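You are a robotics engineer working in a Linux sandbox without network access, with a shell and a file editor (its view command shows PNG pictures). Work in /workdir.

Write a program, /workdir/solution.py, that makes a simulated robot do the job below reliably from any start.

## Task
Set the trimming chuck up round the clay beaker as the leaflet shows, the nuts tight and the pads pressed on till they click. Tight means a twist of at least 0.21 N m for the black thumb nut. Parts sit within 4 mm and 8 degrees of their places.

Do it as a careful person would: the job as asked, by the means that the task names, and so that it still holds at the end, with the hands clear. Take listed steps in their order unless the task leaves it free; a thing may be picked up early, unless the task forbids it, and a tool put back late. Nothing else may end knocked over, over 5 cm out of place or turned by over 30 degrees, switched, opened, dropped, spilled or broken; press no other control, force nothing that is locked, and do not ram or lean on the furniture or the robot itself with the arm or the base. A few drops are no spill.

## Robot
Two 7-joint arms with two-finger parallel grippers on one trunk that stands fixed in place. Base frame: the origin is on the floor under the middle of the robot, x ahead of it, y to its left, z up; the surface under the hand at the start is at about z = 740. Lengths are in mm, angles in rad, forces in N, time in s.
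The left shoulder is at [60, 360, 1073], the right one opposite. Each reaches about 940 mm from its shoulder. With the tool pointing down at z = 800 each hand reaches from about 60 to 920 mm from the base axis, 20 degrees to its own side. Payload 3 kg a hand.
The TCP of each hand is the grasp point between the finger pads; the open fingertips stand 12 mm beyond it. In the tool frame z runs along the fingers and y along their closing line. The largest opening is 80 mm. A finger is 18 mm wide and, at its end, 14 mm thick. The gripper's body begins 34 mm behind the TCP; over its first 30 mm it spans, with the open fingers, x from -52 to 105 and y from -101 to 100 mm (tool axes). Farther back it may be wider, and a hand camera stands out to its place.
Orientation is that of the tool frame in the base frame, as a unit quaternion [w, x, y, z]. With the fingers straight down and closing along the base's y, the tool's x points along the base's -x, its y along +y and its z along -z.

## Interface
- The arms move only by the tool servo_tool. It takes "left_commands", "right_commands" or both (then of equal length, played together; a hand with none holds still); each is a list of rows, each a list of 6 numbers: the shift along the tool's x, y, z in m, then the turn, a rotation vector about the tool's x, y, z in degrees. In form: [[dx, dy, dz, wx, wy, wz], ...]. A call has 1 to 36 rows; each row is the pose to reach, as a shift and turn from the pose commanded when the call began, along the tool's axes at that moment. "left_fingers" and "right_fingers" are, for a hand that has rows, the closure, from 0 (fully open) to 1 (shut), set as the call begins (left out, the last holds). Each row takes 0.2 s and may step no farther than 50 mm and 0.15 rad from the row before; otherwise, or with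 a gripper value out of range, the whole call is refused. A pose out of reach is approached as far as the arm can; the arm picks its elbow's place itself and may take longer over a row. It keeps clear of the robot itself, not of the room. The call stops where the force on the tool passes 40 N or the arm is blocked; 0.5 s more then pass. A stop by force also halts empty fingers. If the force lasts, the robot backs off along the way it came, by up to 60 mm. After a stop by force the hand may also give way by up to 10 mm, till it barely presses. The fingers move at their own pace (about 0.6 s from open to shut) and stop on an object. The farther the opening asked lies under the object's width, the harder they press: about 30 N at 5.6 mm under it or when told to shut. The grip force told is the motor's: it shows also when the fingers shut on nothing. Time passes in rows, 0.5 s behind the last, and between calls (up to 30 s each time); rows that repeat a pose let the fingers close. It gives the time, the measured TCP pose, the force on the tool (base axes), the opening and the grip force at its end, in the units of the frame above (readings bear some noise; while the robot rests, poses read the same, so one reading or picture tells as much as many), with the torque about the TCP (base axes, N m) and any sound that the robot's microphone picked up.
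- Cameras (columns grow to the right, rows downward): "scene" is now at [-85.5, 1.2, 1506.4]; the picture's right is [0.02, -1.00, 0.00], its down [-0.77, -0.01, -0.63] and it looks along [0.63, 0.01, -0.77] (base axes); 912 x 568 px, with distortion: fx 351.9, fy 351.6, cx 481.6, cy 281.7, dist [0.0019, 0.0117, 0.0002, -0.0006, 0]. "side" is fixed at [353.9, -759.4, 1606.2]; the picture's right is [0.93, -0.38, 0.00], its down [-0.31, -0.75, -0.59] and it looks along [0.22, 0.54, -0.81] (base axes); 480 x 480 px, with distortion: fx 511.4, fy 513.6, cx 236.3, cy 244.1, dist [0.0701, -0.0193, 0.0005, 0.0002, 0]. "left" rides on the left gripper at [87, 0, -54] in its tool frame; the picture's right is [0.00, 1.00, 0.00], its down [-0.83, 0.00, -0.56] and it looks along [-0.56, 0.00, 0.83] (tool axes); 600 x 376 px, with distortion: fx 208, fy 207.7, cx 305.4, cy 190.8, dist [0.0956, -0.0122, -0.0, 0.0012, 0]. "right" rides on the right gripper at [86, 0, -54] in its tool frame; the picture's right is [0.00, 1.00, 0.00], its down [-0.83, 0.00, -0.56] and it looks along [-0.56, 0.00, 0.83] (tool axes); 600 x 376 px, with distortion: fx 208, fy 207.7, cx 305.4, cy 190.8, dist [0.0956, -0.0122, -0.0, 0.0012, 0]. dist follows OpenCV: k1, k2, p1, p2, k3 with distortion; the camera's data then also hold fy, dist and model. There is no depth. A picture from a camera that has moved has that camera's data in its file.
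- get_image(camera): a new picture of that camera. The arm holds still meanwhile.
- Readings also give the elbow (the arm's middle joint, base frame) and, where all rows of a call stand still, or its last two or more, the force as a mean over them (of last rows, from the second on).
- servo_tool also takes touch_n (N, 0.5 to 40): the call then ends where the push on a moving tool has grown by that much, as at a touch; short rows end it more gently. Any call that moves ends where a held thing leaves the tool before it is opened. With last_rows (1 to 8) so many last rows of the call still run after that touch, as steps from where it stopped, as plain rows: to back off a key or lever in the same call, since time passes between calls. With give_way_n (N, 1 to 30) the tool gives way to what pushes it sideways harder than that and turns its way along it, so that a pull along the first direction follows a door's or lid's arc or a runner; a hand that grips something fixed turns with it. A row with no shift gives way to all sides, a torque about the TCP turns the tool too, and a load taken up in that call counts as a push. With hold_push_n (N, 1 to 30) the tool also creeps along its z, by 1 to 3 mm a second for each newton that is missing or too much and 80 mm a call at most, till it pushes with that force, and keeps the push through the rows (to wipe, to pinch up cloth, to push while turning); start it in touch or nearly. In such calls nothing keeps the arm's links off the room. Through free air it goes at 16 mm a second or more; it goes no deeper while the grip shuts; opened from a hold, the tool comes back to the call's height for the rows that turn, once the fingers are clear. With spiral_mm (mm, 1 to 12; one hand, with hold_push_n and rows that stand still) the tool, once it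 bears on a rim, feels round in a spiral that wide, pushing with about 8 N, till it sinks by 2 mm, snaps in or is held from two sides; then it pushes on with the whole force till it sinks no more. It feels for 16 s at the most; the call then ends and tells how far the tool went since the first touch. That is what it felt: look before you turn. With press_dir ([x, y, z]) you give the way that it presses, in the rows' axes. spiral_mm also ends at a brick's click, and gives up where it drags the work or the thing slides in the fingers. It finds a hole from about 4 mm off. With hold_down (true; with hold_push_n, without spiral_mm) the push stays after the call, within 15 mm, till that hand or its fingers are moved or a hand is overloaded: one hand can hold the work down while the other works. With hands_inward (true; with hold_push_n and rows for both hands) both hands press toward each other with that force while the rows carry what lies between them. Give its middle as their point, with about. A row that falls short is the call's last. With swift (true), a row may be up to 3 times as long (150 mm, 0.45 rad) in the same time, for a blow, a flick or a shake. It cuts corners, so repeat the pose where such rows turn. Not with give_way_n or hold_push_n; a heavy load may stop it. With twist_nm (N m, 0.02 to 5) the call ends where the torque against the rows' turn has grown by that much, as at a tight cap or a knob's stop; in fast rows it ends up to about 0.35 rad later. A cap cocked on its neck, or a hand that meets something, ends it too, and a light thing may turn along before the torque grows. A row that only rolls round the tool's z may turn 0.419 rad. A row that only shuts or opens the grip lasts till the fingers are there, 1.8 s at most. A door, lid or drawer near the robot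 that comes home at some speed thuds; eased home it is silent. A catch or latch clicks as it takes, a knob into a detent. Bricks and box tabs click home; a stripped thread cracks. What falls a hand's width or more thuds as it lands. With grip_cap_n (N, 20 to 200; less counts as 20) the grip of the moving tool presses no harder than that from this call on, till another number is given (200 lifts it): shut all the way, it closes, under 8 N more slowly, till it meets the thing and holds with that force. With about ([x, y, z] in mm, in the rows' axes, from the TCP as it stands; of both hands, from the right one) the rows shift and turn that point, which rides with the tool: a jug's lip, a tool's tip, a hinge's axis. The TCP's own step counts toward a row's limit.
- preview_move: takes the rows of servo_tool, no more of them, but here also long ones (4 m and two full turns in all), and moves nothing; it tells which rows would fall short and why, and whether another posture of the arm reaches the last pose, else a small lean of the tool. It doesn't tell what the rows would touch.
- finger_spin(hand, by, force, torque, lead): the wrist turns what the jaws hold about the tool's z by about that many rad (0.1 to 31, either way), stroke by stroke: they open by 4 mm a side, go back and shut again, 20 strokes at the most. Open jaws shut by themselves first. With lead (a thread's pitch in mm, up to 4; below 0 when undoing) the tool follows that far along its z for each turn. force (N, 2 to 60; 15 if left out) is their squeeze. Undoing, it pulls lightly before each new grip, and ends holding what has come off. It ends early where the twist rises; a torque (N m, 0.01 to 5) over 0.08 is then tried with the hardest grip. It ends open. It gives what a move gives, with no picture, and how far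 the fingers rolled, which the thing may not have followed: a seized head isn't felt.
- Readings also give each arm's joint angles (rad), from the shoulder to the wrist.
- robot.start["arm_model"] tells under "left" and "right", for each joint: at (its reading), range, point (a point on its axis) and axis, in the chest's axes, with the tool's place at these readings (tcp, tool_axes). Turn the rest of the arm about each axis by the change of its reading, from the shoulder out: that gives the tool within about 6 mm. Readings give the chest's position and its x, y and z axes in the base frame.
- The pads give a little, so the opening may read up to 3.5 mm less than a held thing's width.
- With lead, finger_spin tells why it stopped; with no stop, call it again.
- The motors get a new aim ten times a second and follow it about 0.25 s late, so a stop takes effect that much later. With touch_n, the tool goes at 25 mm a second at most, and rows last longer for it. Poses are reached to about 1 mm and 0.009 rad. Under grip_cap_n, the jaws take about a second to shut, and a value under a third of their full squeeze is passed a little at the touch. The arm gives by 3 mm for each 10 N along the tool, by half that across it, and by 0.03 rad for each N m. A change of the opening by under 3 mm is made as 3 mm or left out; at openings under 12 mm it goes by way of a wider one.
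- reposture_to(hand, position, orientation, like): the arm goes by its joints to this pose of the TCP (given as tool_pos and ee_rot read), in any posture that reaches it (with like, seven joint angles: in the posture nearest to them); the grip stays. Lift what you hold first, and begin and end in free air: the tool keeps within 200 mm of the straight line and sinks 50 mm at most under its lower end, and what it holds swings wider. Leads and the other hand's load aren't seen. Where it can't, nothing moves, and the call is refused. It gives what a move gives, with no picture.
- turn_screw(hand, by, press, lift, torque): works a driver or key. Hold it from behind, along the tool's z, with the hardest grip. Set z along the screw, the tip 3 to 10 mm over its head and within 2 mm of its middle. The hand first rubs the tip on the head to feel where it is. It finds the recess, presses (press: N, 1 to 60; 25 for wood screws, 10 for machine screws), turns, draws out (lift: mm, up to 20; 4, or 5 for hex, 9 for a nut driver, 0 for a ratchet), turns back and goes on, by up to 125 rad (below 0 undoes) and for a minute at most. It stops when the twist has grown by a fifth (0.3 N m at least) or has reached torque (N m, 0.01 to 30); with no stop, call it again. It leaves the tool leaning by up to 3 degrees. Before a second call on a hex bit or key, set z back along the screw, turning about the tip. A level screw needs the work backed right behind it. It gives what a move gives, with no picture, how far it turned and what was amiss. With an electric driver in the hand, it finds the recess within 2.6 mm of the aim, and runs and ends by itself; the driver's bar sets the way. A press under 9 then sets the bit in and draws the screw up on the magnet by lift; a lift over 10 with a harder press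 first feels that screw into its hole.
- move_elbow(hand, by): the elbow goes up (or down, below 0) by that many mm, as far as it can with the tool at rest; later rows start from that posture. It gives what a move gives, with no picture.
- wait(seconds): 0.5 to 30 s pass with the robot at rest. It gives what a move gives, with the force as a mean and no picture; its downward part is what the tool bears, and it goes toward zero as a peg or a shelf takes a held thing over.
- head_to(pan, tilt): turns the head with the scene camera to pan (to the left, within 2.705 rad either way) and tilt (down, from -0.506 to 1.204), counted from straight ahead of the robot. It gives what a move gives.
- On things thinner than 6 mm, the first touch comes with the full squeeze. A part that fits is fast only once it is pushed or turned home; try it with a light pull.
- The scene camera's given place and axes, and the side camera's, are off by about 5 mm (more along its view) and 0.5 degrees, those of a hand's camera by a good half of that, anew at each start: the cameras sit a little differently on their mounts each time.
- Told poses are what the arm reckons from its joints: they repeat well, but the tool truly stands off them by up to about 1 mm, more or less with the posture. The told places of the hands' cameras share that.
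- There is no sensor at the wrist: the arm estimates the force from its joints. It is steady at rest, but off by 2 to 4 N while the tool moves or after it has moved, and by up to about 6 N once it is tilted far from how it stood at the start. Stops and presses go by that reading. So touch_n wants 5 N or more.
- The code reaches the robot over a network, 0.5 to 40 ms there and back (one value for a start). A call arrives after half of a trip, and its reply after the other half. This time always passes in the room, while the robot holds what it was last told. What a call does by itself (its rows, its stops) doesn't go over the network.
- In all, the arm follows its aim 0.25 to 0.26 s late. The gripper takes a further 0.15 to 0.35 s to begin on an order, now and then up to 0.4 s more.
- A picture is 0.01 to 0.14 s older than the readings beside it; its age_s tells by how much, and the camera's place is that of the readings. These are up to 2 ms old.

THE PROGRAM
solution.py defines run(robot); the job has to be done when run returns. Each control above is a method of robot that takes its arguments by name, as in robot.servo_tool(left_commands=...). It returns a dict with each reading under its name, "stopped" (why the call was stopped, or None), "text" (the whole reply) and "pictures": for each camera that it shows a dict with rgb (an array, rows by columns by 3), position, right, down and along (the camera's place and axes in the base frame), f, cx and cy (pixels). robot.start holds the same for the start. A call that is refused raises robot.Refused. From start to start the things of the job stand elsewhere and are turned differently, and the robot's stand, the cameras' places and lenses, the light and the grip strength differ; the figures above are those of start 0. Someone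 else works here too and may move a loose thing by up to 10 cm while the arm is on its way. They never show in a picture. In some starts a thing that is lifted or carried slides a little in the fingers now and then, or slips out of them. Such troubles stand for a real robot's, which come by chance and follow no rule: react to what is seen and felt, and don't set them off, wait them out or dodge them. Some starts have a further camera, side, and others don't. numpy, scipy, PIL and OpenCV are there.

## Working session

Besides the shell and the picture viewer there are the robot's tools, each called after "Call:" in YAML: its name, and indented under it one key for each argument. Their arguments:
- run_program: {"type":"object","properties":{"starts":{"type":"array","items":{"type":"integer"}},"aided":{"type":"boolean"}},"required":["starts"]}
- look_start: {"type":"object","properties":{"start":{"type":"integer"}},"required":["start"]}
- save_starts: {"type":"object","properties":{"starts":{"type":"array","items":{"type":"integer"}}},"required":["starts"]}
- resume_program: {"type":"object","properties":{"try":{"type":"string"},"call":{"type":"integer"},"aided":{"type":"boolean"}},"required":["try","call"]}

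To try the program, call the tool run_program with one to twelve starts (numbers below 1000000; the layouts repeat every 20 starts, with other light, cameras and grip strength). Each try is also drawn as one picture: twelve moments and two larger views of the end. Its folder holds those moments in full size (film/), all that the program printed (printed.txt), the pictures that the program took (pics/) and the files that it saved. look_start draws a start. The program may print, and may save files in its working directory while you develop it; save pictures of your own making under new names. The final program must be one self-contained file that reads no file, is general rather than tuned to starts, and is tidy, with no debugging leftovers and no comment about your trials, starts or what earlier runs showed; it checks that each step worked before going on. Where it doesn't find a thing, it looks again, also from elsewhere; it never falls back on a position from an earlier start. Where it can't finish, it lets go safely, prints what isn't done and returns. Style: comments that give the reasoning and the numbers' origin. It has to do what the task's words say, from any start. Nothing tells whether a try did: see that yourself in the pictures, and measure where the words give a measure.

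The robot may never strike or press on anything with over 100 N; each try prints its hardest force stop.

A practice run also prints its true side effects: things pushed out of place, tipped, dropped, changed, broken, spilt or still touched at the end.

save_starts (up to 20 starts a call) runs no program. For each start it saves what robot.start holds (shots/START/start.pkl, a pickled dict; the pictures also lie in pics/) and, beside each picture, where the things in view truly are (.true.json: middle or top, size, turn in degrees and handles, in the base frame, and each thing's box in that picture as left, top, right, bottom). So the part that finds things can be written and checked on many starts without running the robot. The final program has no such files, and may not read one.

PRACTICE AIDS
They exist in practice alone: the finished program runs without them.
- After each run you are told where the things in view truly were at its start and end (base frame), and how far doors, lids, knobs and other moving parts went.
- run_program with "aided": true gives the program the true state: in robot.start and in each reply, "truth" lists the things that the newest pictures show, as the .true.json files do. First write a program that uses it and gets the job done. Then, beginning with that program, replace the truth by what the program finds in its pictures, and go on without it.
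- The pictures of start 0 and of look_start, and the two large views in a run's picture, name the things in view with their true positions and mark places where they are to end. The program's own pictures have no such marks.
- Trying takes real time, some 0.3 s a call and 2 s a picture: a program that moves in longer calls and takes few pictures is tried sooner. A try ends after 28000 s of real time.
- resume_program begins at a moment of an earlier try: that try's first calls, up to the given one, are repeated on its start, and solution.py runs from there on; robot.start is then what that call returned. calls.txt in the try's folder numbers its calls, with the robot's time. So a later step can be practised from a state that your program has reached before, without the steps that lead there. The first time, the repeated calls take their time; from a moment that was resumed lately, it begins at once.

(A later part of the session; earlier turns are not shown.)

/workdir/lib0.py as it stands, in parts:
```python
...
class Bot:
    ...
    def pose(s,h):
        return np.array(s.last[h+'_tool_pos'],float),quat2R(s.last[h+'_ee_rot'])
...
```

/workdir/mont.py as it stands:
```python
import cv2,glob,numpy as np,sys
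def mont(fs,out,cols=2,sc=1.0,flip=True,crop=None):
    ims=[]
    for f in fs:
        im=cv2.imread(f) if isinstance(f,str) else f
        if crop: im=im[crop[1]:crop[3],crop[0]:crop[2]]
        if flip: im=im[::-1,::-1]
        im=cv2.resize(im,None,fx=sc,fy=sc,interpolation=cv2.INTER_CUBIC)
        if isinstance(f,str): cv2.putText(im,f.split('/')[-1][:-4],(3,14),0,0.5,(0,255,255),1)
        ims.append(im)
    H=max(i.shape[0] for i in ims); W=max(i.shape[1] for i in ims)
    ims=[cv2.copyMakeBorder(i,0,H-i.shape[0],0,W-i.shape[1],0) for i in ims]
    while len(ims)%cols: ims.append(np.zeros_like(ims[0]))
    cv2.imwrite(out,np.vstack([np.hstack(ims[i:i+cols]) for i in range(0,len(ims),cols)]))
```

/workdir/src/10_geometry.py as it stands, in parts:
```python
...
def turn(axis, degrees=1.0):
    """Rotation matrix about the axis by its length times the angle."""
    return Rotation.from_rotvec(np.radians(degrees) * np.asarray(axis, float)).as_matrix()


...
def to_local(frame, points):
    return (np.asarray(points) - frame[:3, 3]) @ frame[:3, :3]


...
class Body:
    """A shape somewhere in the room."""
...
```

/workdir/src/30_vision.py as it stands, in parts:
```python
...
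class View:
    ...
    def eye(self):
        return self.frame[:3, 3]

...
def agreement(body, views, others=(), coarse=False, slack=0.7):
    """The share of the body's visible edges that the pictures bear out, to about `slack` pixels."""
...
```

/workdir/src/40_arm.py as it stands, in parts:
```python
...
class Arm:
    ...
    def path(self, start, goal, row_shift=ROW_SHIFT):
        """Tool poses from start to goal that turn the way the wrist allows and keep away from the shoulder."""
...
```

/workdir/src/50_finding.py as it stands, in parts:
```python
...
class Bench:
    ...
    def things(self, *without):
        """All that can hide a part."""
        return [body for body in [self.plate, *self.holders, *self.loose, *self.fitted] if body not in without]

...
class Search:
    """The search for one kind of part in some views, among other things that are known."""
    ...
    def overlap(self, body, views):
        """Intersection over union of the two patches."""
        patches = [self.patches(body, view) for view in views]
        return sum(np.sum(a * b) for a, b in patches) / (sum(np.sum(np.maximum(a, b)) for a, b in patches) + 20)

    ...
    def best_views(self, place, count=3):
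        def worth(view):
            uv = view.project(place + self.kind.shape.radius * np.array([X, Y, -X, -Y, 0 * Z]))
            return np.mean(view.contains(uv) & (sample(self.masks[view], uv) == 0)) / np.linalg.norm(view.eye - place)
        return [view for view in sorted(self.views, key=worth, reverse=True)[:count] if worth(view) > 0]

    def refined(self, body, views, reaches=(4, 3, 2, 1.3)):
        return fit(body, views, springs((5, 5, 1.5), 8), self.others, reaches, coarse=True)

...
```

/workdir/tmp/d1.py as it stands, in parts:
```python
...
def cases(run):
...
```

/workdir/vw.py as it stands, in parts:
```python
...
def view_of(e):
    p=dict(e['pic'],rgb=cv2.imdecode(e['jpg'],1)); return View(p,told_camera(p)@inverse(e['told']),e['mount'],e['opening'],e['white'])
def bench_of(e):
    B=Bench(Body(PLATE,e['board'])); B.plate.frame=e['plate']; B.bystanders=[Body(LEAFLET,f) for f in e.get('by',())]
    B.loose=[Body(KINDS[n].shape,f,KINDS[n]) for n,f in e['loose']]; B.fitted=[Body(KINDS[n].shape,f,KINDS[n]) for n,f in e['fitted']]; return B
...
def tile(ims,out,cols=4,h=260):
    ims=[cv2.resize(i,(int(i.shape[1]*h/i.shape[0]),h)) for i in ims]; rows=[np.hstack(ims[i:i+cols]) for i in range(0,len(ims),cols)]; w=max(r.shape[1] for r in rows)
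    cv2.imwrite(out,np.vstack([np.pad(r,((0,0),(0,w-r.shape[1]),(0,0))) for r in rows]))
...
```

```bash
cd /workdir && cat src/60_planning.py; cat dbg.py build.py vw.py tmp/d1.py tmp/e7.py
```

```text
# ----------------------------------------------------------------------------
# Choosing grips. Everything on the bench stands on it, so a hand that is clear in some pose
# can also come straight down to that pose: only the end poses need checking.
# ----------------------------------------------------------------------------

# The arm takes the part with the tool at `pick` and the fingers opened so wide, and brings it to `frame`.
Plan = collections.namedtuple('Plan', 'cost arm part pick opening frame')
RELEASE = 8  # the fingers open this much wider than a part to let it go


def clearance(points, bodies, within=15.0):
    return min([body.distance(points, within).min() for body in bodies], default=within)


def finger_tip_depth(pitch):
    """How far the pads' lowest corner (12 mm ahead of the TCP, 9 mm aside) lies under the TCP."""
    return 12 * np.cos(np.radians(pitch)) + 9 * abs(np.sin(np.radians(pitch)))


def reach_cost(arm, tool, obstacles):
    """What speaks against this tool pose for the arm and the hand's body; infinite if it can't be."""
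    joints = arm.posture(tool)
    if joints is None:
        return np.inf
    _, points, axes = arm.chain(joints)
    # The wrist and the forearm lie within 60 mm of these points.
    wrist = np.vstack([points[4] + np.outer((-50, 0, 50), axes[5]), steps(points[4], points[3], 80)])
    room = min(clearance(wrist, obstacles, 75) - 60, clearance(to_world(tool, HAND_SKIN), obstacles))
    slack = np.minimum(joints - arm.model['range'][:, 0], arm.model['range'][:, 1] - joints).min()
    straight = ramp(-joints[3], -1.2, -0.85) + ramp(-joints[5], -0.4, -0.18)
    cost = 2 * straight + abs(joints[2]) + abs(joints[4]) / 3 + 2 * ramp(-slack, -0.5, -0.15)
    across = ramp(-arm.sign * tool[1, 3], 0, 400)  # toward the other arm, which waits on its own side
    return np.inf if room < 4 else cost + 2 * across + 2 * ramp(-room, -12, -4)


def finger_room(tool, opening, obstacles):
    return clearance(to_world(tool, finger_skin(round(opening))), obstacles)


def grips(bench, part, pitches, rolls=(0,)):
    """Ways to hold the part, in groups that differ only in the side from which the hand comes."""
    kind, frame = part.kind, part.frame
    if kind is JAW:
        centres, sides = [(x, 0, kind.grips[0]) for x in (0, 15, -15, 28, -28)], (0, 180)
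    else:
        # The sides include those from which a lying part can be held, or one that stands close by the rack.
        tilt = angle(part.axis, Z)
        frame = pose(frame[:3, 3], swing(Z, part.axis) @ turn(Z, heading(part.axis if tilt > 5 else bench.board[:3, 0])))
        centres, sides = [(0, 0, height) for height in kind.grips], range(0, 360, 15)
    choices = [((pitch / 17) ** 2 + 0.6 * rank + abs(roll) / 3, centre, pitch, roll)
               for rank, centre in enumerate(centres) for pitch in pitches for roll in rolls]
    for cost, centre, pitch, roll in sorted(choices):
        group = []
        for side in sides:
            tool = frame @ pose(centre + (finger_tip_depth(pitch) - 12) * Z, attitude(side, pitch) @ turn(X, roll))
            lean = angle(tool[:3, 2], -Z)
            if lean > 62 or abs(tool[2, 1]) > 0.45:
                continue
            tips = to_world(tool, finger_skin(round(kind.width + 10)))
            tool[2, 3] += max(0, 1.2 - np.min(tips[:, 2] - bench.ground(tips)))
            line = to_local(tool, to_world(frame, np.linspace(*[(*centre[:2], end) for end in kind.band], 50)))
            held = np.mean((np.abs(line[:, 0]) < 9) & (line[:, 2] > -7) & (line[:, 2] < 12)) * np.ptp(kind.band)
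            if held > min(4.5, 0.55 * np.ptp(kind.band)):
                group.append((lean / 40 + 2 * (1 - min(held / min(10, np.ptp(kind.band)), 1)), tool))
        yield cost, group


def best_picks(bench, arm, part, group, least_room=1.0):
    """The two cheapest tool poses of the group that the arm can take, as (cost, tool, opening)."""
    obstacles, near = bench.obstacles(), bench.things(part) + bench.bystanders + bench.floors[1:]
    if part.kind is WASHER:
        near = [body for body in near if body.shape is not PEG or np.linalg.norm(body.middle - part.middle) > 20]
    picks = []
    for cost, tool in group:
        rooms = [(finger_room(tool, part.kind.width + spare, near), spare) for spare in (12, 6)]
        # The pads may land up to a millimetre off, on a neighbour as on the part itself.
        room, spare = max(rooms, key=lambda pair: min(pair[0], pair[1] / 2))
        if room > least_room:
            cost += 2 * ramp(-min(room, spare / 2), -5, -1) + reach_cost(arm, tool, obstacles)
            picks.append((cost, tool, min(part.kind.width + spare, FULL_OPENING)))
    return sorted([pick for pick in picks if pick[0] < np.inf], key=lambda pick: pick[0])[:2]


def placing_cost(bench, arm, part, pick, frame, fall):
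    """What speaks against bringing the part to this pose. It may be let go up to `fall` above it."""
    tool, obstacles = frame @ inverse(part.frame) @ pick, bench.obstacles(part)
    for height in np.arange(1, fall + 1.1, 2):
        room = finger_room(shifted(tool, height * Z), part.kind.width + RELEASE, obstacles)
        if room > 1:
            twist = abs(arm.bearing(tool)[0] - arm.bearing(pick)[0])
            return height / 3 + ramp(-room, -4, -1) + twist / 200 + reach_cost(arm, tool, obstacles)
    return np.inf


def turned_frames(frame, step):
    return [frame @ pose(rotation=turn(Z, yaw)) for yaw in range(0, 360, step)]


def plan_fitting(bench, arms, part, frame):
    """The best plan that takes the part straight to its place, or None."""
    kind, best = part.kind, None
    steepest, fall = {POST: 50, PAD: 45, NUT: 40}.get(kind, 30), 0 if kind in (PAD, NUT) else 6
    frames = [frame] if kind is JAW else turned_frames(frame, 15)
    for base, group in grips(bench, part, range(-steepest, steepest + 1, 5)):
        if best and base + 1.5 > best.cost:
            break
        for arm in arms:
            for cost, pick, opening in best_picks(bench, arm, part, group):
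                for end in frames if not best or base + cost < best.cost else ():
                    total = base + cost + placing_cost(bench, arm, part, pick, end, fall)
                    if total < (best.cost if best else np.inf):
                        best = Plan(total, arm, part, pick, opening, end)
    return best


def free_spots(bench, part, shunned):
    """Level places with room round them, away from the shunned things; roomy ones in easy reach first."""
    spots = [to_world(bench.board, (x, y, 0)) for x in range(-145, 110, 40) for y in range(-320, 321, 40)]
    if part.kind.width < 30 and part.kind is not JAW:
        spots += [to_world(bench.plate.frame @ station, (-95, 0, SEAT)) for station in STATIONS]
    others, ranked = [body for body in bench.things(part) if body is not bench.plate], []
    for spot in spots:
        room = clearance(spot[None] + 8 * Z, others, 90)
        if spot[2] < PLATE_TOP:
            room = min(room, np.linalg.norm((spot - bench.plate.middle)[:2]) - 120)
        if room > max(part.shape.radius + 14, 32) and clearance(spot[None], shunned, 130) >= 130:
            ranked.append((np.hypot(spot[0] - 520, spot[1] / 2) + np.linalg.norm(spot - part.middle) / 4 - 2 * room, spot))
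    return [spot for _, spot in sorted(ranked, key=lambda pair: pair[0])]


def plans_to_lay_down(bench, arm, part, pick, opening, attitudes, spots):
    """Plans that put the part, held so, on one of the spots in one of these attitudes, turned as suits the arm."""
    for spot in spots[:6] + [spot for spot in spots[6:] if spot[2] > PLATE_TOP]:
        frames = [bench.rested(part.kind, spot, turn(Z, yaw) @ rotation).frame
                  for rotation in attitudes for yaw in range(0, 360, 30)]
        costs = [placing_cost(bench, arm, part, pick, frame, 0) for frame in frames]
        yield from (Plan(costs[i], arm, part, pick, opening, frames[i]) for i in np.argsort(costs)[:4] if costs[i] < 5)


def plans_to_shift(bench, arms, part, attitudes, rolls=(0,), shunned=(), least_room=1.0):
    """Plans that take the part up and put it on a free spot in one of these attitudes."""
    spots = free_spots(bench, part, shunned)
    picks = [(base + cost, arm, pick, opening) for base, group in grips(bench, part, range(-140, 141, 10), rolls)
             for arm in arms for cost, pick, opening in best_picks(bench, arm, part, group, least_room)]

    def ease(pick):
        """The turn of the part is best shared evenly between the leans at both ends."""
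        leans = [angle((rotation @ part.frame[:3, :3].T @ pick[2][:3, :3])[:, 2], -Z) for rotation in attitudes]
        return (angle(pick[2][:3, 2], -Z) ** 2 + min(leans) ** 2) / 17 ** 2 + pick[0] / 2

    for _, arm, pick, opening in sorted(picks, key=ease)[:8]:
        yield from plans_to_lay_down(bench, arm, part, pick, opening, attitudes, spots)


def plans_to_prepare(bench, arms, parts, frame):
    """Plans for parts that can't go straight to their place: they get a better pose, or more room."""
    upright, lying = [np.eye(3)], [turn(Y, 90)]

    def leads_on(plan, onward):
        before, plan.part.frame = plan.part.frame, plan.frame
        found = onward(plan.part)
        plan.part.frame = before
        return found

    def fits(part):
        return plan_fitting(bench, arms, part, frame) is not None

    def fits_or_stands(part):
        return fits(part) or any(plans_to_shift(bench, arms, part, upright))

    for part in parts:
        if part.kind is not POST:
            plans = itertools.islice(plans_to_shift(bench, arms, part, upright), 8)
            yield from (plan for plan in plans if leads_on(plan, fits))
    for part in parts:
        neighbours = sorted((body for body in bench.loose if body is not part and body.kind not in (POST, WASHER)),
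                            key=lambda body: np.linalg.norm(body.middle - part.middle) - body.shape.radius)
        for other in neighbours:
            if np.linalg.norm(other.middle - part.middle) < 70 + 1.5 * other.shape.radius:
                yield from plans_to_shift(bench, arms, other, upright, shunned=[part])
    for part in parts:
        if angle(part.axis, Z) > 50 and part.kind is not JAW:
            plans = itertools.islice(plans_to_shift(bench, arms, part, lying), 12)
            yield from (plan for plan in plans if leads_on(plan, fits_or_stands))
    # Last, a grip that sits askew or brushes a neighbour will do to bring a part into the open as it is.
    for (rolls, least_room), part in itertools.product((((-15, 15), 1.0), ((0,), -1.5)), parts):
        yield from plans_to_shift(bench, arms, part, [part.frame[:3, :3]], rolls, least_room=least_room)


def nut_grip(foot, yaw, pitch):
    """The pads, 19 mm long, cover the nut's rim both where its thread begins and where it ends."""
    return pose(foot + (NUT.grips[0] + 3 + finger_tip_depth(pitch) - 12) * Z, attitude(yaw, pitch))


def plan_strokes(bench, arms, nut, foot):
    """An arm, a pitch, and the yaws from and to which it can turn the nut about its stud; or None."""
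    obstacles, best = bench.obstacles(nut), (-np.inf, None)
    for pitch, arm in itertools.product(sorted(range(-30, 31, 5), key=abs), arms):
        if best[0] > 140 - 2 * abs(pitch) and pitch:
            break
        yaws = arm.easy_yaw(foot) + np.arange(160, -161, -10)  # clockwise is toward lower yaws
        costs = np.array([reach_cost(arm, nut_grip(foot, yaw, pitch), obstacles) for yaw in yaws])
        for first, last in itertools.combinations(range(len(yaws)), 2):
            worth = 10 * (last - first) - 2 * abs(pitch) - 15 * costs[first:last + 1].max() - abs(first + last - 32) / 9
            if 4 <= last - first <= 16 and worth > best[0]:
                best = worth, (arm, pitch, yaws[first], yaws[last])
    return best[1]


def plan_push(bench, arms, point):
    """An arm, and the tool pose in which its shut fingertips stand on the point."""
    choices = []
    for arm, yaw, pitch in itertools.product(arms, range(0, 360, 30), (0, 10, -10)):
        tool = pose(point, attitude(yaw, pitch)) @ pose(-12 * Z)
        way = np.linalg.norm(arm.tool[:3, 3] - point) / 200 + abs(arm.bearing(tool)[0] - arm.bearing(arm.tool)[0]) / 200
        choices.append((reach_cost(arm, tool, bench.obstacles()) + abs(pitch) / 3 + way, arm, tool))
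    return min(choices, key=lambda choice: choice[0])[1:]


def plan_looks(bench, arms, part):
    """Two arms and tool poses from which the part is seen closely, plainly and from different sides."""
    others, obstacles = bench.things(part), bench.obstacles()
    points = to_world(part.frame, part.shape.edges(coarse=True)[::7, :3])
    choices = []
    for arm, yaw, ahead in itertools.product(arms, range(0, 360, 30), (0, 50, 100, -40)):
        for height in (40, 65, 90, 120):
            tool = pose(part.middle + (height + part.shape.radius) * Z, attitude(yaw)) @ pose(ahead * X)
            eye = to_world(tool, arm.mount[:3, 3])
            cost = np.linalg.norm(eye - part.middle) / 40 + angle(part.middle - eye, tool[:3, :3] @ arm.mount[:3, 2]) / 15
            choices.append((cost + abs(arm.bearing(tool)[0] - arm.easy_yaw(tool[:3, 3])) / 100, arm, tool, eye))

    @functools.cache
    def hindrance(index):
        _, arm, tool, eye = choices[index]
        if clearance(to_world(tool, arm.skin(FULL_OPENING)), obstacles) < 15:
            return np.inf
        return reach_cost(arm, tool, obstacles) + 8 * hidden(eye, points, others).mean()

    def cheapest(extra):
        best = np.inf, None
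        for cost, index in sorted((choice[0] + extra(choice), index) for index, choice in enumerate(choices)):
            if cost < best[0]:
                best = min(best, (cost + hindrance(index), index), key=lambda pair: pair[0])
        if best[1] is None:
            raise Mishap(f'the {part.kind.name} is out of reach')
        return choices[best[1]]

    first = cheapest(lambda choice: 0)
    side = (first[3] - part.middle) * (1, 1, 0)
    second = cheapest(lambda choice: abs(angle((choice[3] - part.middle) * (1, 1, 0), side) - 90) / 12
                      + 3 * (choice[1] is not first[1]))
    return first[1:3], second[1:3]


# ---- development logging (not part of the final program)
import sys as _sys, time as _time, pickle as _pickle
np.set_printoptions(precision=1,suppress=True,linewidth=200)
_LOG=open('log.txt','w'); _N=[0,0]; _ST={'depth':0,'truth':None}
def log(*a): print(f'{_N[0]:4d}'+' '*_ST['depth'],*a,file=_LOG,flush=True)
def _nm(x):
    if isinstance(x,Plan): return f'{x.arm.side} {x.part.kind.name} at {x.part.middle} cost {x.cost:.1f} lean {angle(x.pick[:3,2],-Z):.0f} b {angle((inverse(x.part.frame)@x.pick)[:3,2],-Z):.0f} open {x.opening} to {x.frame[:3,3]}'
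    if isinstance(x,Body): return f'{x.kind.name if x.kind else "-"}{x.middle} t{angle(x.axis,Z):.0f}'
    if isinstance(x,Arm): return x.side
    if isinstance(x,Place): return f'{x.kind.name}@{x.frame[:3,3]}'
    if isinstance(x,(float,np.floating)): return f'{x:.2f}'
    if isinstance(x,(View,np.ndarray)): return ''
    return str(x)[:60]
def _wrap(cls,name):
    f=getattr(cls,name)
    def g(self,*a,**k):
        log('>',name,*map(_nm,a)); _ST['depth']+=1; t=_time.process_time()
        try:
            r=f(self,*a,**k)
            if r is not None: log('=',_nm(r),*([_nm(a[0])] if name=='inspect' else []),*_AG[:4]); _AG.clear()
            return r
        except Exception as e: log('!!',repr(e),*_AG[:6]); _AG.clear(); raise
        finally: _ST['depth']-=1
    setattr(cls,name,g)
for _n in ('take_stock','inspect','calibrate'): _wrap(Lookout,_n)
for _n in ('move_toward','take','put','confirm','tighten','click_home','lay_down'): _wrap(Job,_n)
def _tight(self,nut,place,f=Job.tighten):
    _ST['st']=[]
    try: return f(self,nut,place)
    finally: log('strokes',''.join(_ST['st']),'nut z',nut.frame[2,3].round(1))
Job.tighten=_tight
def _look(self,arm,*more,f=Job.look_at_chuck):
    b=[x.frame.copy() for x in (self.bench.plate,*more) if x.shape]; v=f(self,arm,*more); B=self.bench
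    o=B.things()+([arm.held()] if arm.load else [])
    log('chuck',*[f'{x.kind.name if x.kind else "plate"} {strain_of(x.frame,f0,x.shape.middle)} a{agreement(x,[v],[y for y in o if y is not x]):.2f}' for x,f0 in zip(dict.fromkeys(x for x in (B.plate,*more) if x.shape),b)])
    return v
Job.look_at_chuck=_look
def _hold(self,arm,view,f=Job.measure_hold):
    b=arm.load.frame; f(self,arm,view); h=arm.held(); t=''
    if h.kind is PAD: h.shape=Shape(Squashed(*PAD.shape.solids, arm.load.frame[1, :3], min(arm.opening / PAD.width, 1)))
    if _ST['truth']:
        c=min(_ST['truth'],key=lambda t:np.linalg.norm(h.middle-t.get('centre',(0,0,0)))); t=f"truth {h.middle-c['centre']} tilt {angle(h.axis,Z):.1f}/{c.get('tilt')}" if np.linalg.norm(h.middle-c['centre'])<15 else ''
    log('hold',strain_of(arm.load.frame,b,h.shape.middle),f'a{agreement(h,[view]):.2f}',t)
Job.measure_hold=_hold
def _score(self,body,views,f=Search.score):
    r=f(self,body,views)
    if _sys._getframe(1).f_code.co_name=='take': log('last look',f'{r:.2f}',_nm(body))
    return r
Search.score=_score
_AG=[]
def _agree(*a,f=agreement,**k):
    r=f(*a,**k); n=[_sys._getframe(i).f_code.co_name for i in (1,2)]
    if n[0]=='confirm' or n[0]=='<listcomp>' and n[1]=='confirm' or 'tighten' in n and n[0]=='<lambda>' or n[0]=='calibrate': _AG.append(f'{r:.2f}@{a[0].frame[2,3]:.0f}')
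    return r
agreement=_agree
class _Robot:
    def __init__(s,r): s.r=r; s.start=r.start; s.Refused=r.Refused
    def __getattr__(s,name):
        def g(**k):
            _N[0]+=1
            r=getattr(s.r,name)(**k)
            if 'truth' in r: _ST['truth']=r['truth']
            if name=='get_image':
                _N[1]+=1; h=k['camera']; p=r['pictures'][h]
                if h!='scene' and _ST.get('job'):
                    J=_ST['job']; a=J.arms[h=='right']; B=J.bench
                    if _N[1]%80==0: _ST['pk']=open(f'views{_N[1]}.pkl','wb')
                    _pickle.dump(dict(by=[b.frame for b in B.bystanders if b.shape is LEAFLET],pic={x:y for x,y in p.items() if x!='rgb'},jpg=cv2.imencode('.png',np.asarray(p['rgb']))[1],side=h,mount=a.mount,told=a.told_mount,white=a.white,opening=a.opening,truth=r.get('truth'),
                        load=a.load and (a.load.kind.name,a.load.frame),plate=B.plate.frame,board=B.board,loose=[(b.kind.name,b.frame) for b in B.loose],fitted=[(b.kind.name,b.frame) for b in B.fitted],n=_N[0]),_ST['pk']); _ST['pk'].flush()
                log('. pic',_N[1],h); return r
            h='left' if 'left_commands' in k or k.get('hand')=='left' else 'right'
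            ex=[l[:150] for l in r['text'].split('\n') if l.startswith(('heard','stopped')) or 'spiral' in l or 'short' in l or 'touch' in l]
            o={x:(round(y,2) if isinstance(y,float) else y) for x,y in k.items() if not x.endswith('commands') and x!='press_dir'}
            if 'twist_nm' in k: _ST.setdefault('st',[]).append('S' if r['stopped'] else '-')
            if name!='head_to': log('.',name[:5],h[0],len(k.get(h+'_commands',[])),f"t{r['t']:.0f}",np.array(r[h+'_tool_pos']),'F',np.array(r[h+'_force']),f"Tz{r[h+'_torque'][2]:.2f} w{r[h+'_opening']} y{heading(qp(r[h+'_ee_rot'])[:,1])-90:.2f}",o or '',ex or '')
            return r
        return g
def qp(q): return Rotation.from_quat([*q[1:],q[0]]).as_matrix()
def _init(self,robot,f=Lookout.__init__): f(self,robot); _ST['job']=self; _ST['pk']=open('views.pkl','wb')
Lookout.__init__=_init
def run(robot,f=run):
    t=_time.process_time()
    f(_Robot(robot)); print('calls',_N,'cpu',round(_time.process_time()-t))
import glob,sys
src=''.join(open(f).read() for f in sorted(glob.glob('/workdir/src/*.py')))
for f in sys.argv[1:]: src+='\n\n'+open(f).read()
open('/workdir/solution.py','w').write(src); compile(src,'solution.py','exec'); print(len(src.splitlines()),'lines')
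from dev import *
KINDS={k.name:k for k in (MAT,CONE,JAW,WASHER,NUT,POST,PAD,BEAKER,SPINNER)}
def loadv(run):
    out={}
    for name in sorted(glob.glob(f'runs/{run}/views*.pkl')):
        f=open(name,'rb')
        while True:
            try: e=pickle.load(f)
            except Exception: break
            out[e['n']]=e
    out=dict(sorted(out.items()))
    return out
def view_of(e):
    p=dict(e['pic'],rgb=cv2.imdecode(e['jpg'],1)); return View(p,told_camera(p)@inverse(e['told']),e['mount'],e['opening'],e['white'])
def bench_of(e):
    B=Bench(Body(PLATE,e['board'])); B.plate.frame=e['plate']; B.bystanders=[Body(LEAFLET,f) for f in e.get('by',())]
    B.loose=[Body(KINDS[n].shape,f,KINDS[n]) for n,f in e['loose']]; B.fitted=[Body(KINDS[n].shape,f,KINDS[n]) for n,f in e['fitted']]; return B
def held_of(e,v): return Body(KINDS[e['load'][0]].shape,v.tool@e['load'][1],KINDS[e['load'][0]])
def near(B,p): return min(B.loose+B.fitted,key=lambda b:np.linalg.norm(b.middle-p))
def tile(ims,out,cols=4,h=260):
    ims=[cv2.resize(i,(int(i.shape[1]*h/i.shape[0]),h)) for i in ims]; rows=[np.hstack(ims[i:i+cols]) for i in range(0,len(ims),cols)]; w=max(r.shape[1] for r in rows)
    cv2.imwrite(out,np.vstack([np.pad(r,((0,0),(0,w-r.shape[1]),(0,0))) for r in rows]))
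def crop(v,b,img=None,pad=25):
    uv=v.project(to_world(b.frame,b.shape.edges()[:,:3])); lo=np.maximum(uv.min(0)-pad,0).astype(int); hi=np.minimum(uv.max(0)+pad,v.size).astype(int)
    im=v.rgb[...,::-1] if img is None else np.repeat((255*img).astype(np.uint8)[...,None],3,2)
    return im[lo[1]:hi[1],lo[0]:hi[0]][::-1,::-1].copy()
import sys,re; sys.path.insert(0,'/workdir')
from vw import *
def cases(run):
    V=loadv(run); out=[]; sv=[]
    for l in open(f'runs/{run}/log.txt'):
        n=int(l[:4])
        if 'SURVEY' in l: sv.append(n)
        if 'TRUE' in l:
            m=re.search(r'TRUE (.*) \[(.*)\] (\S+) (\S+)',l); k=POST if 'post' in m[1] else WASHER
            out.append((k,np.array(eval(m[2])),float(m[3]),float(m[4]),[x for x in V if x>n][:2],n))
    s1=[x for x in V if sv[0]<x<=sv[1]]; s2=[x for x in V if sv[1]<x<=out[0][5]]
    return V,out,s1,s2
if __name__=='__main__':
    ims=[]
    for s in (23,28,29,38):
        V,C,_,_=cases(f'023_start{s}')
        for k,c,tilt,yaw,ns,_ in C:
            if k is POST:
                for n in ns:
                    v=view_of(V[n]); uv=v.project(c).astype(int); lo=np.clip(uv-80,0,v.size-160)
                    im=v.rgb[lo[1]:lo[1]+160,lo[0]:lo[0]+160,::-1]; g=np.repeat((255*v.likeness('grey')[lo[1]:lo[1]+160,lo[0]:lo[0]+160,None]).astype(np.uint8),3,2)
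                    ims+=[im.copy(),g]
    tile(ims,'tmp/a.png',cols=8,h=180)


def _drops(robot,seed):
    rng=np.random.default_rng(seed); job=Job(robot); job.get_bearings(); B=job.bench
    for kind,r,z in [(POST,42.7,0)]*3+[(WASHER,94.3,18)]*3+[(PAD,42.7,55)]*2+[(SPINNER,0,94),(NUT,94.3,29)]:
        done=_ST.setdefault('done',[]); frame=B.plate.frame@STATIONS[rng.integers(3)]@pose((r,0,SEAT+z))
        plans=[p for b in B.loose if b.kind is kind and (p:=plan_fitting(B,job.arms,b,frame))]
        try:
            plan=min(plans,key=lambda p:p.cost); job.take(plan); a=plan.arm
            goal=plan.frame@inverse(a.load.frame); t=rng.uniform(0.05,0.8); tool=a.tool.copy(); tool[:3,3]+=t*(goal-a.tool)[:3,3]
            low=to_world(a.tool,a.skin(a.opening))[:,2].min(); tool[2,3]=a.tool[2,3]+856-low
            job.travel(a,tool); a.load=None; a.grip(kind.width+15); robot.wait(seconds=2); log('DROP',kind.name,tool[:3,3])
        except (Mishap,ValueError) as e: log('skip',e)
    for shift in ((0,0,0),(70,-70,0)): log('SURVEY'); job.survey(shift)
    tr=robot.get_image(camera='scene')['truth']
    for t in tr:
        k={'post':POST,'sher':WASHER}.get(t['name'][-4:])
        if k and t['centre'][2]>735:
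            log('TRUE',t['name'],t['centre'],t['tilt'],t['yaw'])
            try: [job.look_from(a,tool) for a,tool in plan_looks(B,job.arms,B.rested(k,np.array(t['centre']),np.eye(3)))]
            except Mishap as e: log('skip',e)
def run(robot): _drops(_Robot(robot),int(abs(robot.start['left_tool_pos'][0])*10))
```

```bash
cd /workdir && export OMP_NUM_THREADS=1 OPENBLAS_NUM_THREADS=1 && cat dev.py && cat > tmp/d2.py <<'EOF'
import sys; sys.path.insert(0,'/workdir/tmp')
from d1 import *
for s in (23,28,29,38):
    V,C,s1,s2=cases(f'023_start{s}')
    B=bench_of(V[s1[0]])
    print(s,len(s1),len(s2))
    for k,c,tilt,yaw,ns,_ in C:
        print('  ',k.name,to_local(B.board,c).round(0),tilt,yaw,ns)
EOF
python tmp/d2.py; nproc; free -g
```

```text
import glob,pickle,sys,time
import numpy as np
np.set_printoptions(precision=2,suppress=True,linewidth=160)
import os
_here=os.path.dirname(os.path.abspath(__file__))
for _f in sorted(glob.glob(_here+'/src/*.py')): exec(compile(open(_f).read(),_f,'exec'))
from mont import mont
def load(s): return pickle.load(open(f'{_here}/data/{s}.pkl','rb'))
def qpose(p,q): return pose(p,Rotation.from_quat([q[1],q[2],q[3],q[0]]).as_matrix())
def draw(view,bodies,others=(),sc=4,pad=12,gamma=0.8,box=None):
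    uvs=[view.project(to_world(b.frame,b.shape.edges()[view.visible_edges(b,others),:3])) for b in bodies]
    a=np.vstack(uvs)
    if len(a)==0: a=view.centre[None]
    lo=np.maximum(a.min(0)-pad,0).astype(int); hi=np.minimum(a.max(0)+pad,view.size).astype(int)
    if box is not None: lo,hi=np.array(box[:2]),np.array(box[2:])
    im=(255*(view.rgb[lo[1]:hi[1],lo[0]:hi[0],::-1]/255)**gamma).astype(np.uint8)
    if sc<0: sc=-sc/max(hi-lo)
    im=cv2.resize(im,None,fx=sc,fy=sc,interpolation=cv2.INTER_CUBIC)
    for uv in uvs:
        for p in (uv-lo+0.5)*sc-0.5: cv2.circle(im,tuple(np.round(p*8).astype(int)),5,(0,255,0),-1,cv2.LINE_AA,3)
    return im[::-1,::-1].copy()
class FakeRobot:
    def __init__(s,d): s.start=dict(d['start']); s.start['pictures']={}
def setup(s,h):
    d=load(s); L=[e for e in d['log'] if e['cam']==h]
    ms=[inverse(qpose(e['pos'],e['rot']))@told_camera(e['pic']) for e in L]
    M=pose(np.mean([m[:3,3] for m in ms],0),Rotation.from_matrix([m[:3,:3] for m in ms]).mean().as_matrix())
    V=[]
    for e in L:
        v=View(e['pic'],told_camera(e['pic'])@inverse(M),M,e['opening']); v.tag=e['tag']; v.extra=e['extra']; V.append(v)
    return d,V,M
MO=pickle.load(open(_here+'/data/mounts.pkl','rb'))
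def views(s,h):
    d,V,M=setup(s,h)
    for v in V: v.frame=v.tool@MO[s,h][0]
    return d,V
def arms(s):
    st=pickle.load(open(f'{_here}/shots/{s}/start.pkl','rb')); r=type('R',(),dict(start=st))
    return [Arm(r,h) for h in('left','right')]
23 6 4
   washer [   6. -186.    5.] 164.0 33.0 [384, 388]
   post [ 62. -80.  65.] 0.0 -90.0 [392, 395]
   washer [  35. -167.    2.] 0.0 -87.0 [398, 401]
   post [ 53. -62.  65.] 0.0 -89.0 [405, 408]
   washer [-32.  -0.  32.] 0.0 -90.0 [414, 419]
   post [  11. -206.    5.] 90.0 69.0 [425, 429]
28 6 6
   washer [  14. -171.   14.] 0.0 -90.0 [398, 402]
   post [  78. -144.   35.] 0.0 -90.0 [407, 410]
   washer [  14. -221.   14.] 0.0 -90.0 [413, 416]
   post [ 59. -90.  65.] 0.0 -89.0 [422, 425]
   washer [  14. -271.   14.] 0.0 -90.0 [430, 434]
   post [  89. -301.   35.] 0.0 -90.0 [439, 442]
29 6 6
   washer [ 69. -54.  32.] 0.0 -90.0 [390, 395]
   post [ 25. -99.  65.] 0.0 -89.0 [398, 401]
   washer [   4. -192.    2.] 0.0 -90.0 [405, 408]
   post [  77. -208.   57.] 0.0 -90.0 [413, 416]
   washer [ -22. -160.    2.] 0.0 -91.0 [421, 426]
   post [  70. -155.    5.] 90.0 -44.0 [429, 432]
38 6 6
   washer [  15. -170.   14.] 0.0 -90.0 [377, 380]
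   post [  71. -113.   35.] 0.0 -90.0 [383, 386]
   washer [  23. -225.   11.] 62.0 -109.0 [391, 394]
   post [  1. -81.  65.] 0.0 -90.0 [399, 402]
   washer [  15. -270.   14.] 0.0 -90.0 [407, 410]
   post [  63. -232.    5.] 90.0 176.0 [413, 416]
1
               total        used        free      shared  buff/cache   available
Mem:               3           0           3           0           0           3
Swap:              0           0           0
```

```bash
cd /workdir && grep -n "inspect\|take_stock\|!!\| = " runs/018_start38/log.txt | tail -50 | cut -c1-200; cat runs/018_start38/printed.txt | head; grep -n "inspect.*post" -A6 runs/018_start28/log.txt | grep "=" | head -20
```

```text
229: 189   = 0.77 pad[ 691.9 -314.3  753.1] t0
230: 189  > inspect thumb nut[ 405.1 -275.7  760.4] t1 0.43
241: 199   = 0.77 thumb nut[ 405.5 -276.3  760.4] t0
278: 225   = cork mat[564.9  75.6 787.6] t1 0.77@782 0.31@786 0.36@790 0.37@793
279: 225  = cork mat[564.9  75.6 787.6] t1
315: 250   = cone[565.3  74.9 812.5] t0 0.58@794 0.30@797 0.21@801 0.22@804
316: 250  = cone[565.3  74.9 812.5] t0
333: 262   !! Mishap('the jaw slipped out of the fingers')
334: 262  !! Mishap('the jaw slipped out of the fingers')
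335: 262 > take_stock
355: 281  > inspect jaw[666.3 397.  759.9] t1 0.43
364: 289   = 0.91 jaw[665.9 396.9 760.8] t0
399: 313   = jaw[636.8  74.6 791.2] t0 0.86@782 0.37@786 0.44@789 0.30@793
400: 313  = jaw[636.8  74.6 791.2] t0
418: 326   !! Mishap('the jaw slipped out of the fingers')
419: 326  !! Mishap('the jaw slipped out of the fingers')
420: 326 > take_stock
441: 346  > inspect jaw[610.9 261.9 760.8] t0 0.43
450: 354   = 0.89 jaw[611.5 261.3 760.8] t0
487: 380   = jaw[530.1  13.3 791. ] t0 0.81@782 0.38@786 0.39@789 0.22@793
488: 380  = jaw[530.1  13.3 791. ] t0
526: 407   = jaw[529.4 137.7 790.8] t0 0.86@782 0.45@786 0.40@789 0.33@793
527: 407  = jaw[529.4 137.7 790.8] t0
564: 433   = washer[658.8  75.3 801.6] t0 0.78@800 0.48@803 0.28@807 0.33@811
565: 433  = washer[658.8  75.3 801.6] t0
601: 458   = washer[517.7  -6.5 801.4] t0 0.74@800 0.44@803 0.23@807 0.28@811
602: 458  = washer[517.7  -6.5 801.4] t0
641: 486   = washer[518.  156.8 801.9] t1 0.66@800 0.47@803 0.26@806 0.33@811
642: 486  = washer[518.  156.8 801.9] t1
679: 512   = thumb nut[658.9  75.3 819.8] t0 0.72@811 0.70@812 0.22@818 0.27@822
680: 512  = thumb nut[658.9  75.3 819.8] t0
808: 636  = True 0.72@804 0.65@805 0.25@811
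846: 662   = thumb nut[517.9  -6.7 819.5] t0 0.74@811 0.71@812 0.26@817 0.26@822
847: 662  = thumb nut[517.9  -6.7 819.5] t0
951: 762  = True 0.75@804 0.74@805 0.28@810
991: 790   = thumb nut[518.8 156.3 819.9] t0 0.72@812 0.68@813 0.24@819 0.32@822
992: 790  = thumb nut[518.8 156.3 819.9] t0
1085: 879  = True 0.74@804 0.72@805 0.23@810
1102: 891   !! Mishap('the post slipped out of the fingers')
1103: 891  !! Mishap('the post slipped out of the fingers')
1104: 891 > take_stock
1125: 911  > inspect post[772.1  -7.  745.5] t92 0.43
1135: 920   = 0.38 post[772.1  -7.  745.5] t92
1155: 939  > inspect post[ 762.2 -112.2  745.5] t89 0.43
1165: 948   = 0.46 post[ 761.7 -112.3  746.3] t90
1199: 971   = post[607.3  73.7 816.8] t1 0.67@782 0.58@785 0.51@789 0.48@792
1200: 971  = post[607.3  73.7 816.8] t1
1235: 995   = post[544.   38.6 816.5] t1 0.63@782 0.55@785 0.55@789 0.50@792
1236: 995  = post[544.   38.6 816.5] t1
1238: 995  !! Unfinished('the post can not be gripped where it lies')
Trying again: the jaw slipped out of the fingers.
Trying again: the jaw slipped out of the fingers.
Trying again: the post slipped out of the fingers.
Not finished: the post can not be gripped where it lies. Fitted so far: {'cork mat': 1, 'cone': 1, 'jaw': 3, 'washer': 3, 'thumb nut': 3, 'post': 2}.
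calls [997, 144] cpu 111
```

```bash
cd /workdir && export OMP_NUM_THREADS=1 OPENBLAS_NUM_THREADS=1 && cat > tmp/d3.py <<'EOF'
import sys; sys.path.insert(0,'/workdir/tmp')
from d1 import *
ims=[]
for s in (23,28,29,38):
    V,C,s1,s2=cases(f'023_start{s}')
    B=bench_of(V[s1[0]]); S1=[view_of(V[n]) for n in s1]
    print(s,[b.kind.name for b in B.loose])
    for k,c,tilt,yaw,ns,_ in C:
        vs=[view_of(V[n]) for n in ns]; oth=B.things()
        S=Search(B,k,vs,oth)
        Rs=[np.eye(3)] if tilt<1 else [turn(Z,y)@turn(Y,tilt) for y in range(0,360,6)]
        b=max([Body(k.shape,pose(c-R@k.shape.middle,R),k) for R in Rs],key=lambda b:agreement(b,vs,oth,coarse=True,slack=1.5))
        b=S.refined(b,vs,(2,1.3))
        T=Search(B,k,S1,oth); tv=T.best_views(c); b2=T.refined(b,tv,(2,1.3))
        print('  ',k.name,to_local(B.board,c).round(0),tilt,'close a%.2f o%.2f'%(agreement(b,vs,oth,coarse=True),S.overlap(b,vs)),'err',(b.middle-c).round(1),'survey',len(tv),'a%.2f o%.2f'%(agreement(b2,S1,oth,coarse=True),T.overlap(b2,tv)),[round(agreement(b2,[v],oth,coarse=True),2) for v in S1])
    if s==29: tile([v.rgb[::-1,::-1,::-1] for v in S1],'tmp/a.png',cols=2,h=470)
EOF
time python tmp/d3.py
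```

```text
23 ['jaw', 'jaw', 'jaw', 'pad', 'cork mat', 'cone', 'beaker', 'thumb nut', 'thumb nut']
   washer [   6. -186.    5.] 164.0 close a0.62 o0.47 err [-0.7 -0.3 -0.9] survey 3 a0.59 o0.53 [np.float64(0.32), 0.0, 0.0, np.float64(0.63), np.float64(0.61), np.float64(0.62)]
   post [ 62. -80.  65.] 0.0 close a0.67 o0.00 err [-0.3  0.1 -0.7] survey 3 a0.58 o0.53 [np.float64(0.15), 0.0, 0.0, np.float64(0.64), np.float64(0.67), np.float64(0.71)]
   washer [  35. -167.    2.] 0.0 close a0.63 o0.73 err [-0.9 -0.2 -0.5] survey 3 a0.61 o0.77 [np.float64(0.36), 0.0, 0.0, np.float64(0.67), np.float64(0.66), np.float64(0.59)]
   post [ 53. -62.  65.] 0.0 close a0.22 o0.00 err [-0.8  1.2  0.2] survey 3 a0.51 o0.32 [np.float64(0.29), 0.0, 0.0, np.float64(0.56), np.float64(0.39), np.float64(0.62)]
   washer [-32.  -0.  32.] 0.0 close a0.60 o0.00 err [ 0.1 -0.6 -0.1] survey 0 a0.46 o0.00 [np.float64(0.58), np.float64(0.39), 0.0, np.float64(0.34), np.float64(0.21), 0.0]
   post [  11. -206.    5.] 90.0 close a0.49 o0.58 err [ 0.4  0.3 -0.5] survey 3 a0.43 o0.44 [np.float64(0.43), 0.0, 0.0, np.float64(0.33), np.float64(0.46), np.float64(0.41)]
28 ['washer', 'washer', 'washer', 'jaw', 'jaw', 'jaw', 'pad', 'cork mat', 'cone', 'beaker', 'thumb nut', 'thumb nut']
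   washer [  14. -171.   14.] 0.0 close a0.64 o0.00 err [0.7 0.5 0.6] survey 3 a0.68 o0.00 [np.float64(0.38), 0.0, 0.0, np.float64(0.73), np.float64(0.73), np.float64(0.66)]
   post [  78. -144.   35.] 0.0 close a0.50 o0.17 err [0.8 0.1 0.7] survey 3 a0.47 o0.17 [np.float64(0.19), 0.0, 0.0, np.float64(0.54), np.float64(0.55), np.float64(0.55)]
   washer [  14. -221.   14.] 0.0 close a0.72 o0.00 err [0.5 0.6 0.3] survey 3 a0.70 o0.02 [np.float64(0.49), 0.0, 0.0, np.float64(0.58), np.float64(0.82), np.float64(0.65)]
   post [ 59. -90.  65.] 0.0 close a0.51 o0.59 err [-0.5 -1.3  0.2] survey 3 a0.58 o0.41 [0.0, 0.0, 0.0, np.float64(0.54), np.float64(0.6), np.float64(0.51)]
   washer [  14. -271.   14.] 0.0 close a0.68 o0.00 err [0.4 0.3 0.4] survey 3 a0.77 o0.00 [np.float64(0.22), 0.0, 0.0, np.float64(0.26), np.float64(0.82), np.float64(0.54)]
   post [  89. -301.   35.] 0.0 close a0.50 o0.35 err [0.2 0.2 0.5] survey 2 a0.62 o0.27 [0.0, 0.0, 0.0, 0.0, np.float64(0.63), np.float64(0.55)]
29 ['jaw', 'jaw', 'jaw', 'pad', 'cork mat', 'cone', 'beaker', 'thumb nut', 'thumb nut']
   washer [ 69. -54.  32.] 0.0 close a0.55 o0.00 err [ 0.  -0.1 -0.3] survey 0 a0.53 o0.00 [0.0, 0.0, 0.0, np.float64(0.52), np.float64(0.54), np.float64(0.45)]
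   post [ 25. -99.  65.] 0.0 close a0.03 o0.00 err [ 0.   0.2 -0.1] survey 2 a0.55 o0.37 [np.float64(0.6), 0.0, 0.0, np.float64(0.58), np.float64(0.35), np.float64(0.57)]
   washer [   4. -192.    2.] 0.0 close a0.53 o0.79 err [-0.   0.6 -0.3] survey 3 a0.67 o0.83 [np.float64(0.53), 0.0, 0.0, np.float64(0.68), np.float64(0.71), np.float64(0.59)]
   post [  77. -208.   57.] 0.0 close a0.59 o0.32 err [ 0.   0.  -0.1] survey 1 a0.40 o0.34 [np.float64(0.29), 0.0, 0.0, np.float64(0.2), np.float64(0.63), 0.0]
   washer [ -22. -160.    2.] 0.0 close a0.59 o0.77 err [-0.5  0.8 -0.3] survey 3 a0.68 o0.75 [np.float64(0.52), 0.0, 0.0, np.float64(0.73), np.float64(0.67), np.float64(0.61)]
   post [  70. -155.    5.] 90.0 close a0.28 o0.23 err [-0.7 -0.   0.2] survey 3 a0.12 o0.20 [np.float64(0.16), 0.0, 0.0, np.float64(0.11), np.float64(0.11), np.float64(0.02)]
38 ['washer', 'washer', 'washer', 'jaw', 'jaw', 'jaw', 'pad', 'cork mat', 'cone', 'beaker', 'thumb nut', 'thumb nut']
   washer [  15. -170.   14.] 0.0 close a0.71 o0.00 err [-0.2 -0.5 -0.3] survey 3 a0.70 o0.00 [np.float64(0.41), 0.0, 0.0, np.float64(0.75), np.float64(0.76), np.float64(0.66)]
   post [  71. -113.   35.] 0.0 close a0.65 o0.13 err [-0.4 -1.1 -0.3] survey 3 a0.62 o0.25 [np.float64(0.19), 0.0, 0.0, np.float64(0.61), np.float64(0.64), np.float64(0.58)]
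   washer [  23. -225.   11.] 62.0 close a0.68 o0.34 err [ 0.2 -1.1 -0.8] survey 3 a0.75 o0.19 [np.float64(0.6), 0.0, 0.0, np.float64(0.74), np.float64(0.7), np.float64(0.59)]
   post [  1. -81.  65.] 0.0 close a0.52 o0.73 err [ 0.5 -0.1 -0. ] survey 1 a0.63 o0.61 [np.float64(0.71), 0.0, 0.0, np.float64(0.6), np.float64(0.44), np.float64(0.58)]
   washer [  15. -270.   14.] 0.0 close a0.72 o0.00 err [-0.3 -0.4 -0.4] survey 3 a0.80 o0.00 [np.float64(0.26), 0.0, 0.0, 0.0, np.float64(0.86), np.float64(0.36)]
   post [  63. -232.    5.] 90.0 close a0.35 o0.62 err [-0.9 -0.4  0.3] survey 3 a0.45 o0.62 [np.float64(0.42), 0.0, 0.0, np.float64(0.45), np.float64(0.43), np.float64(0.15)]
real	0m6.277s
user	0m5.852s
sys	0m0.400s
```

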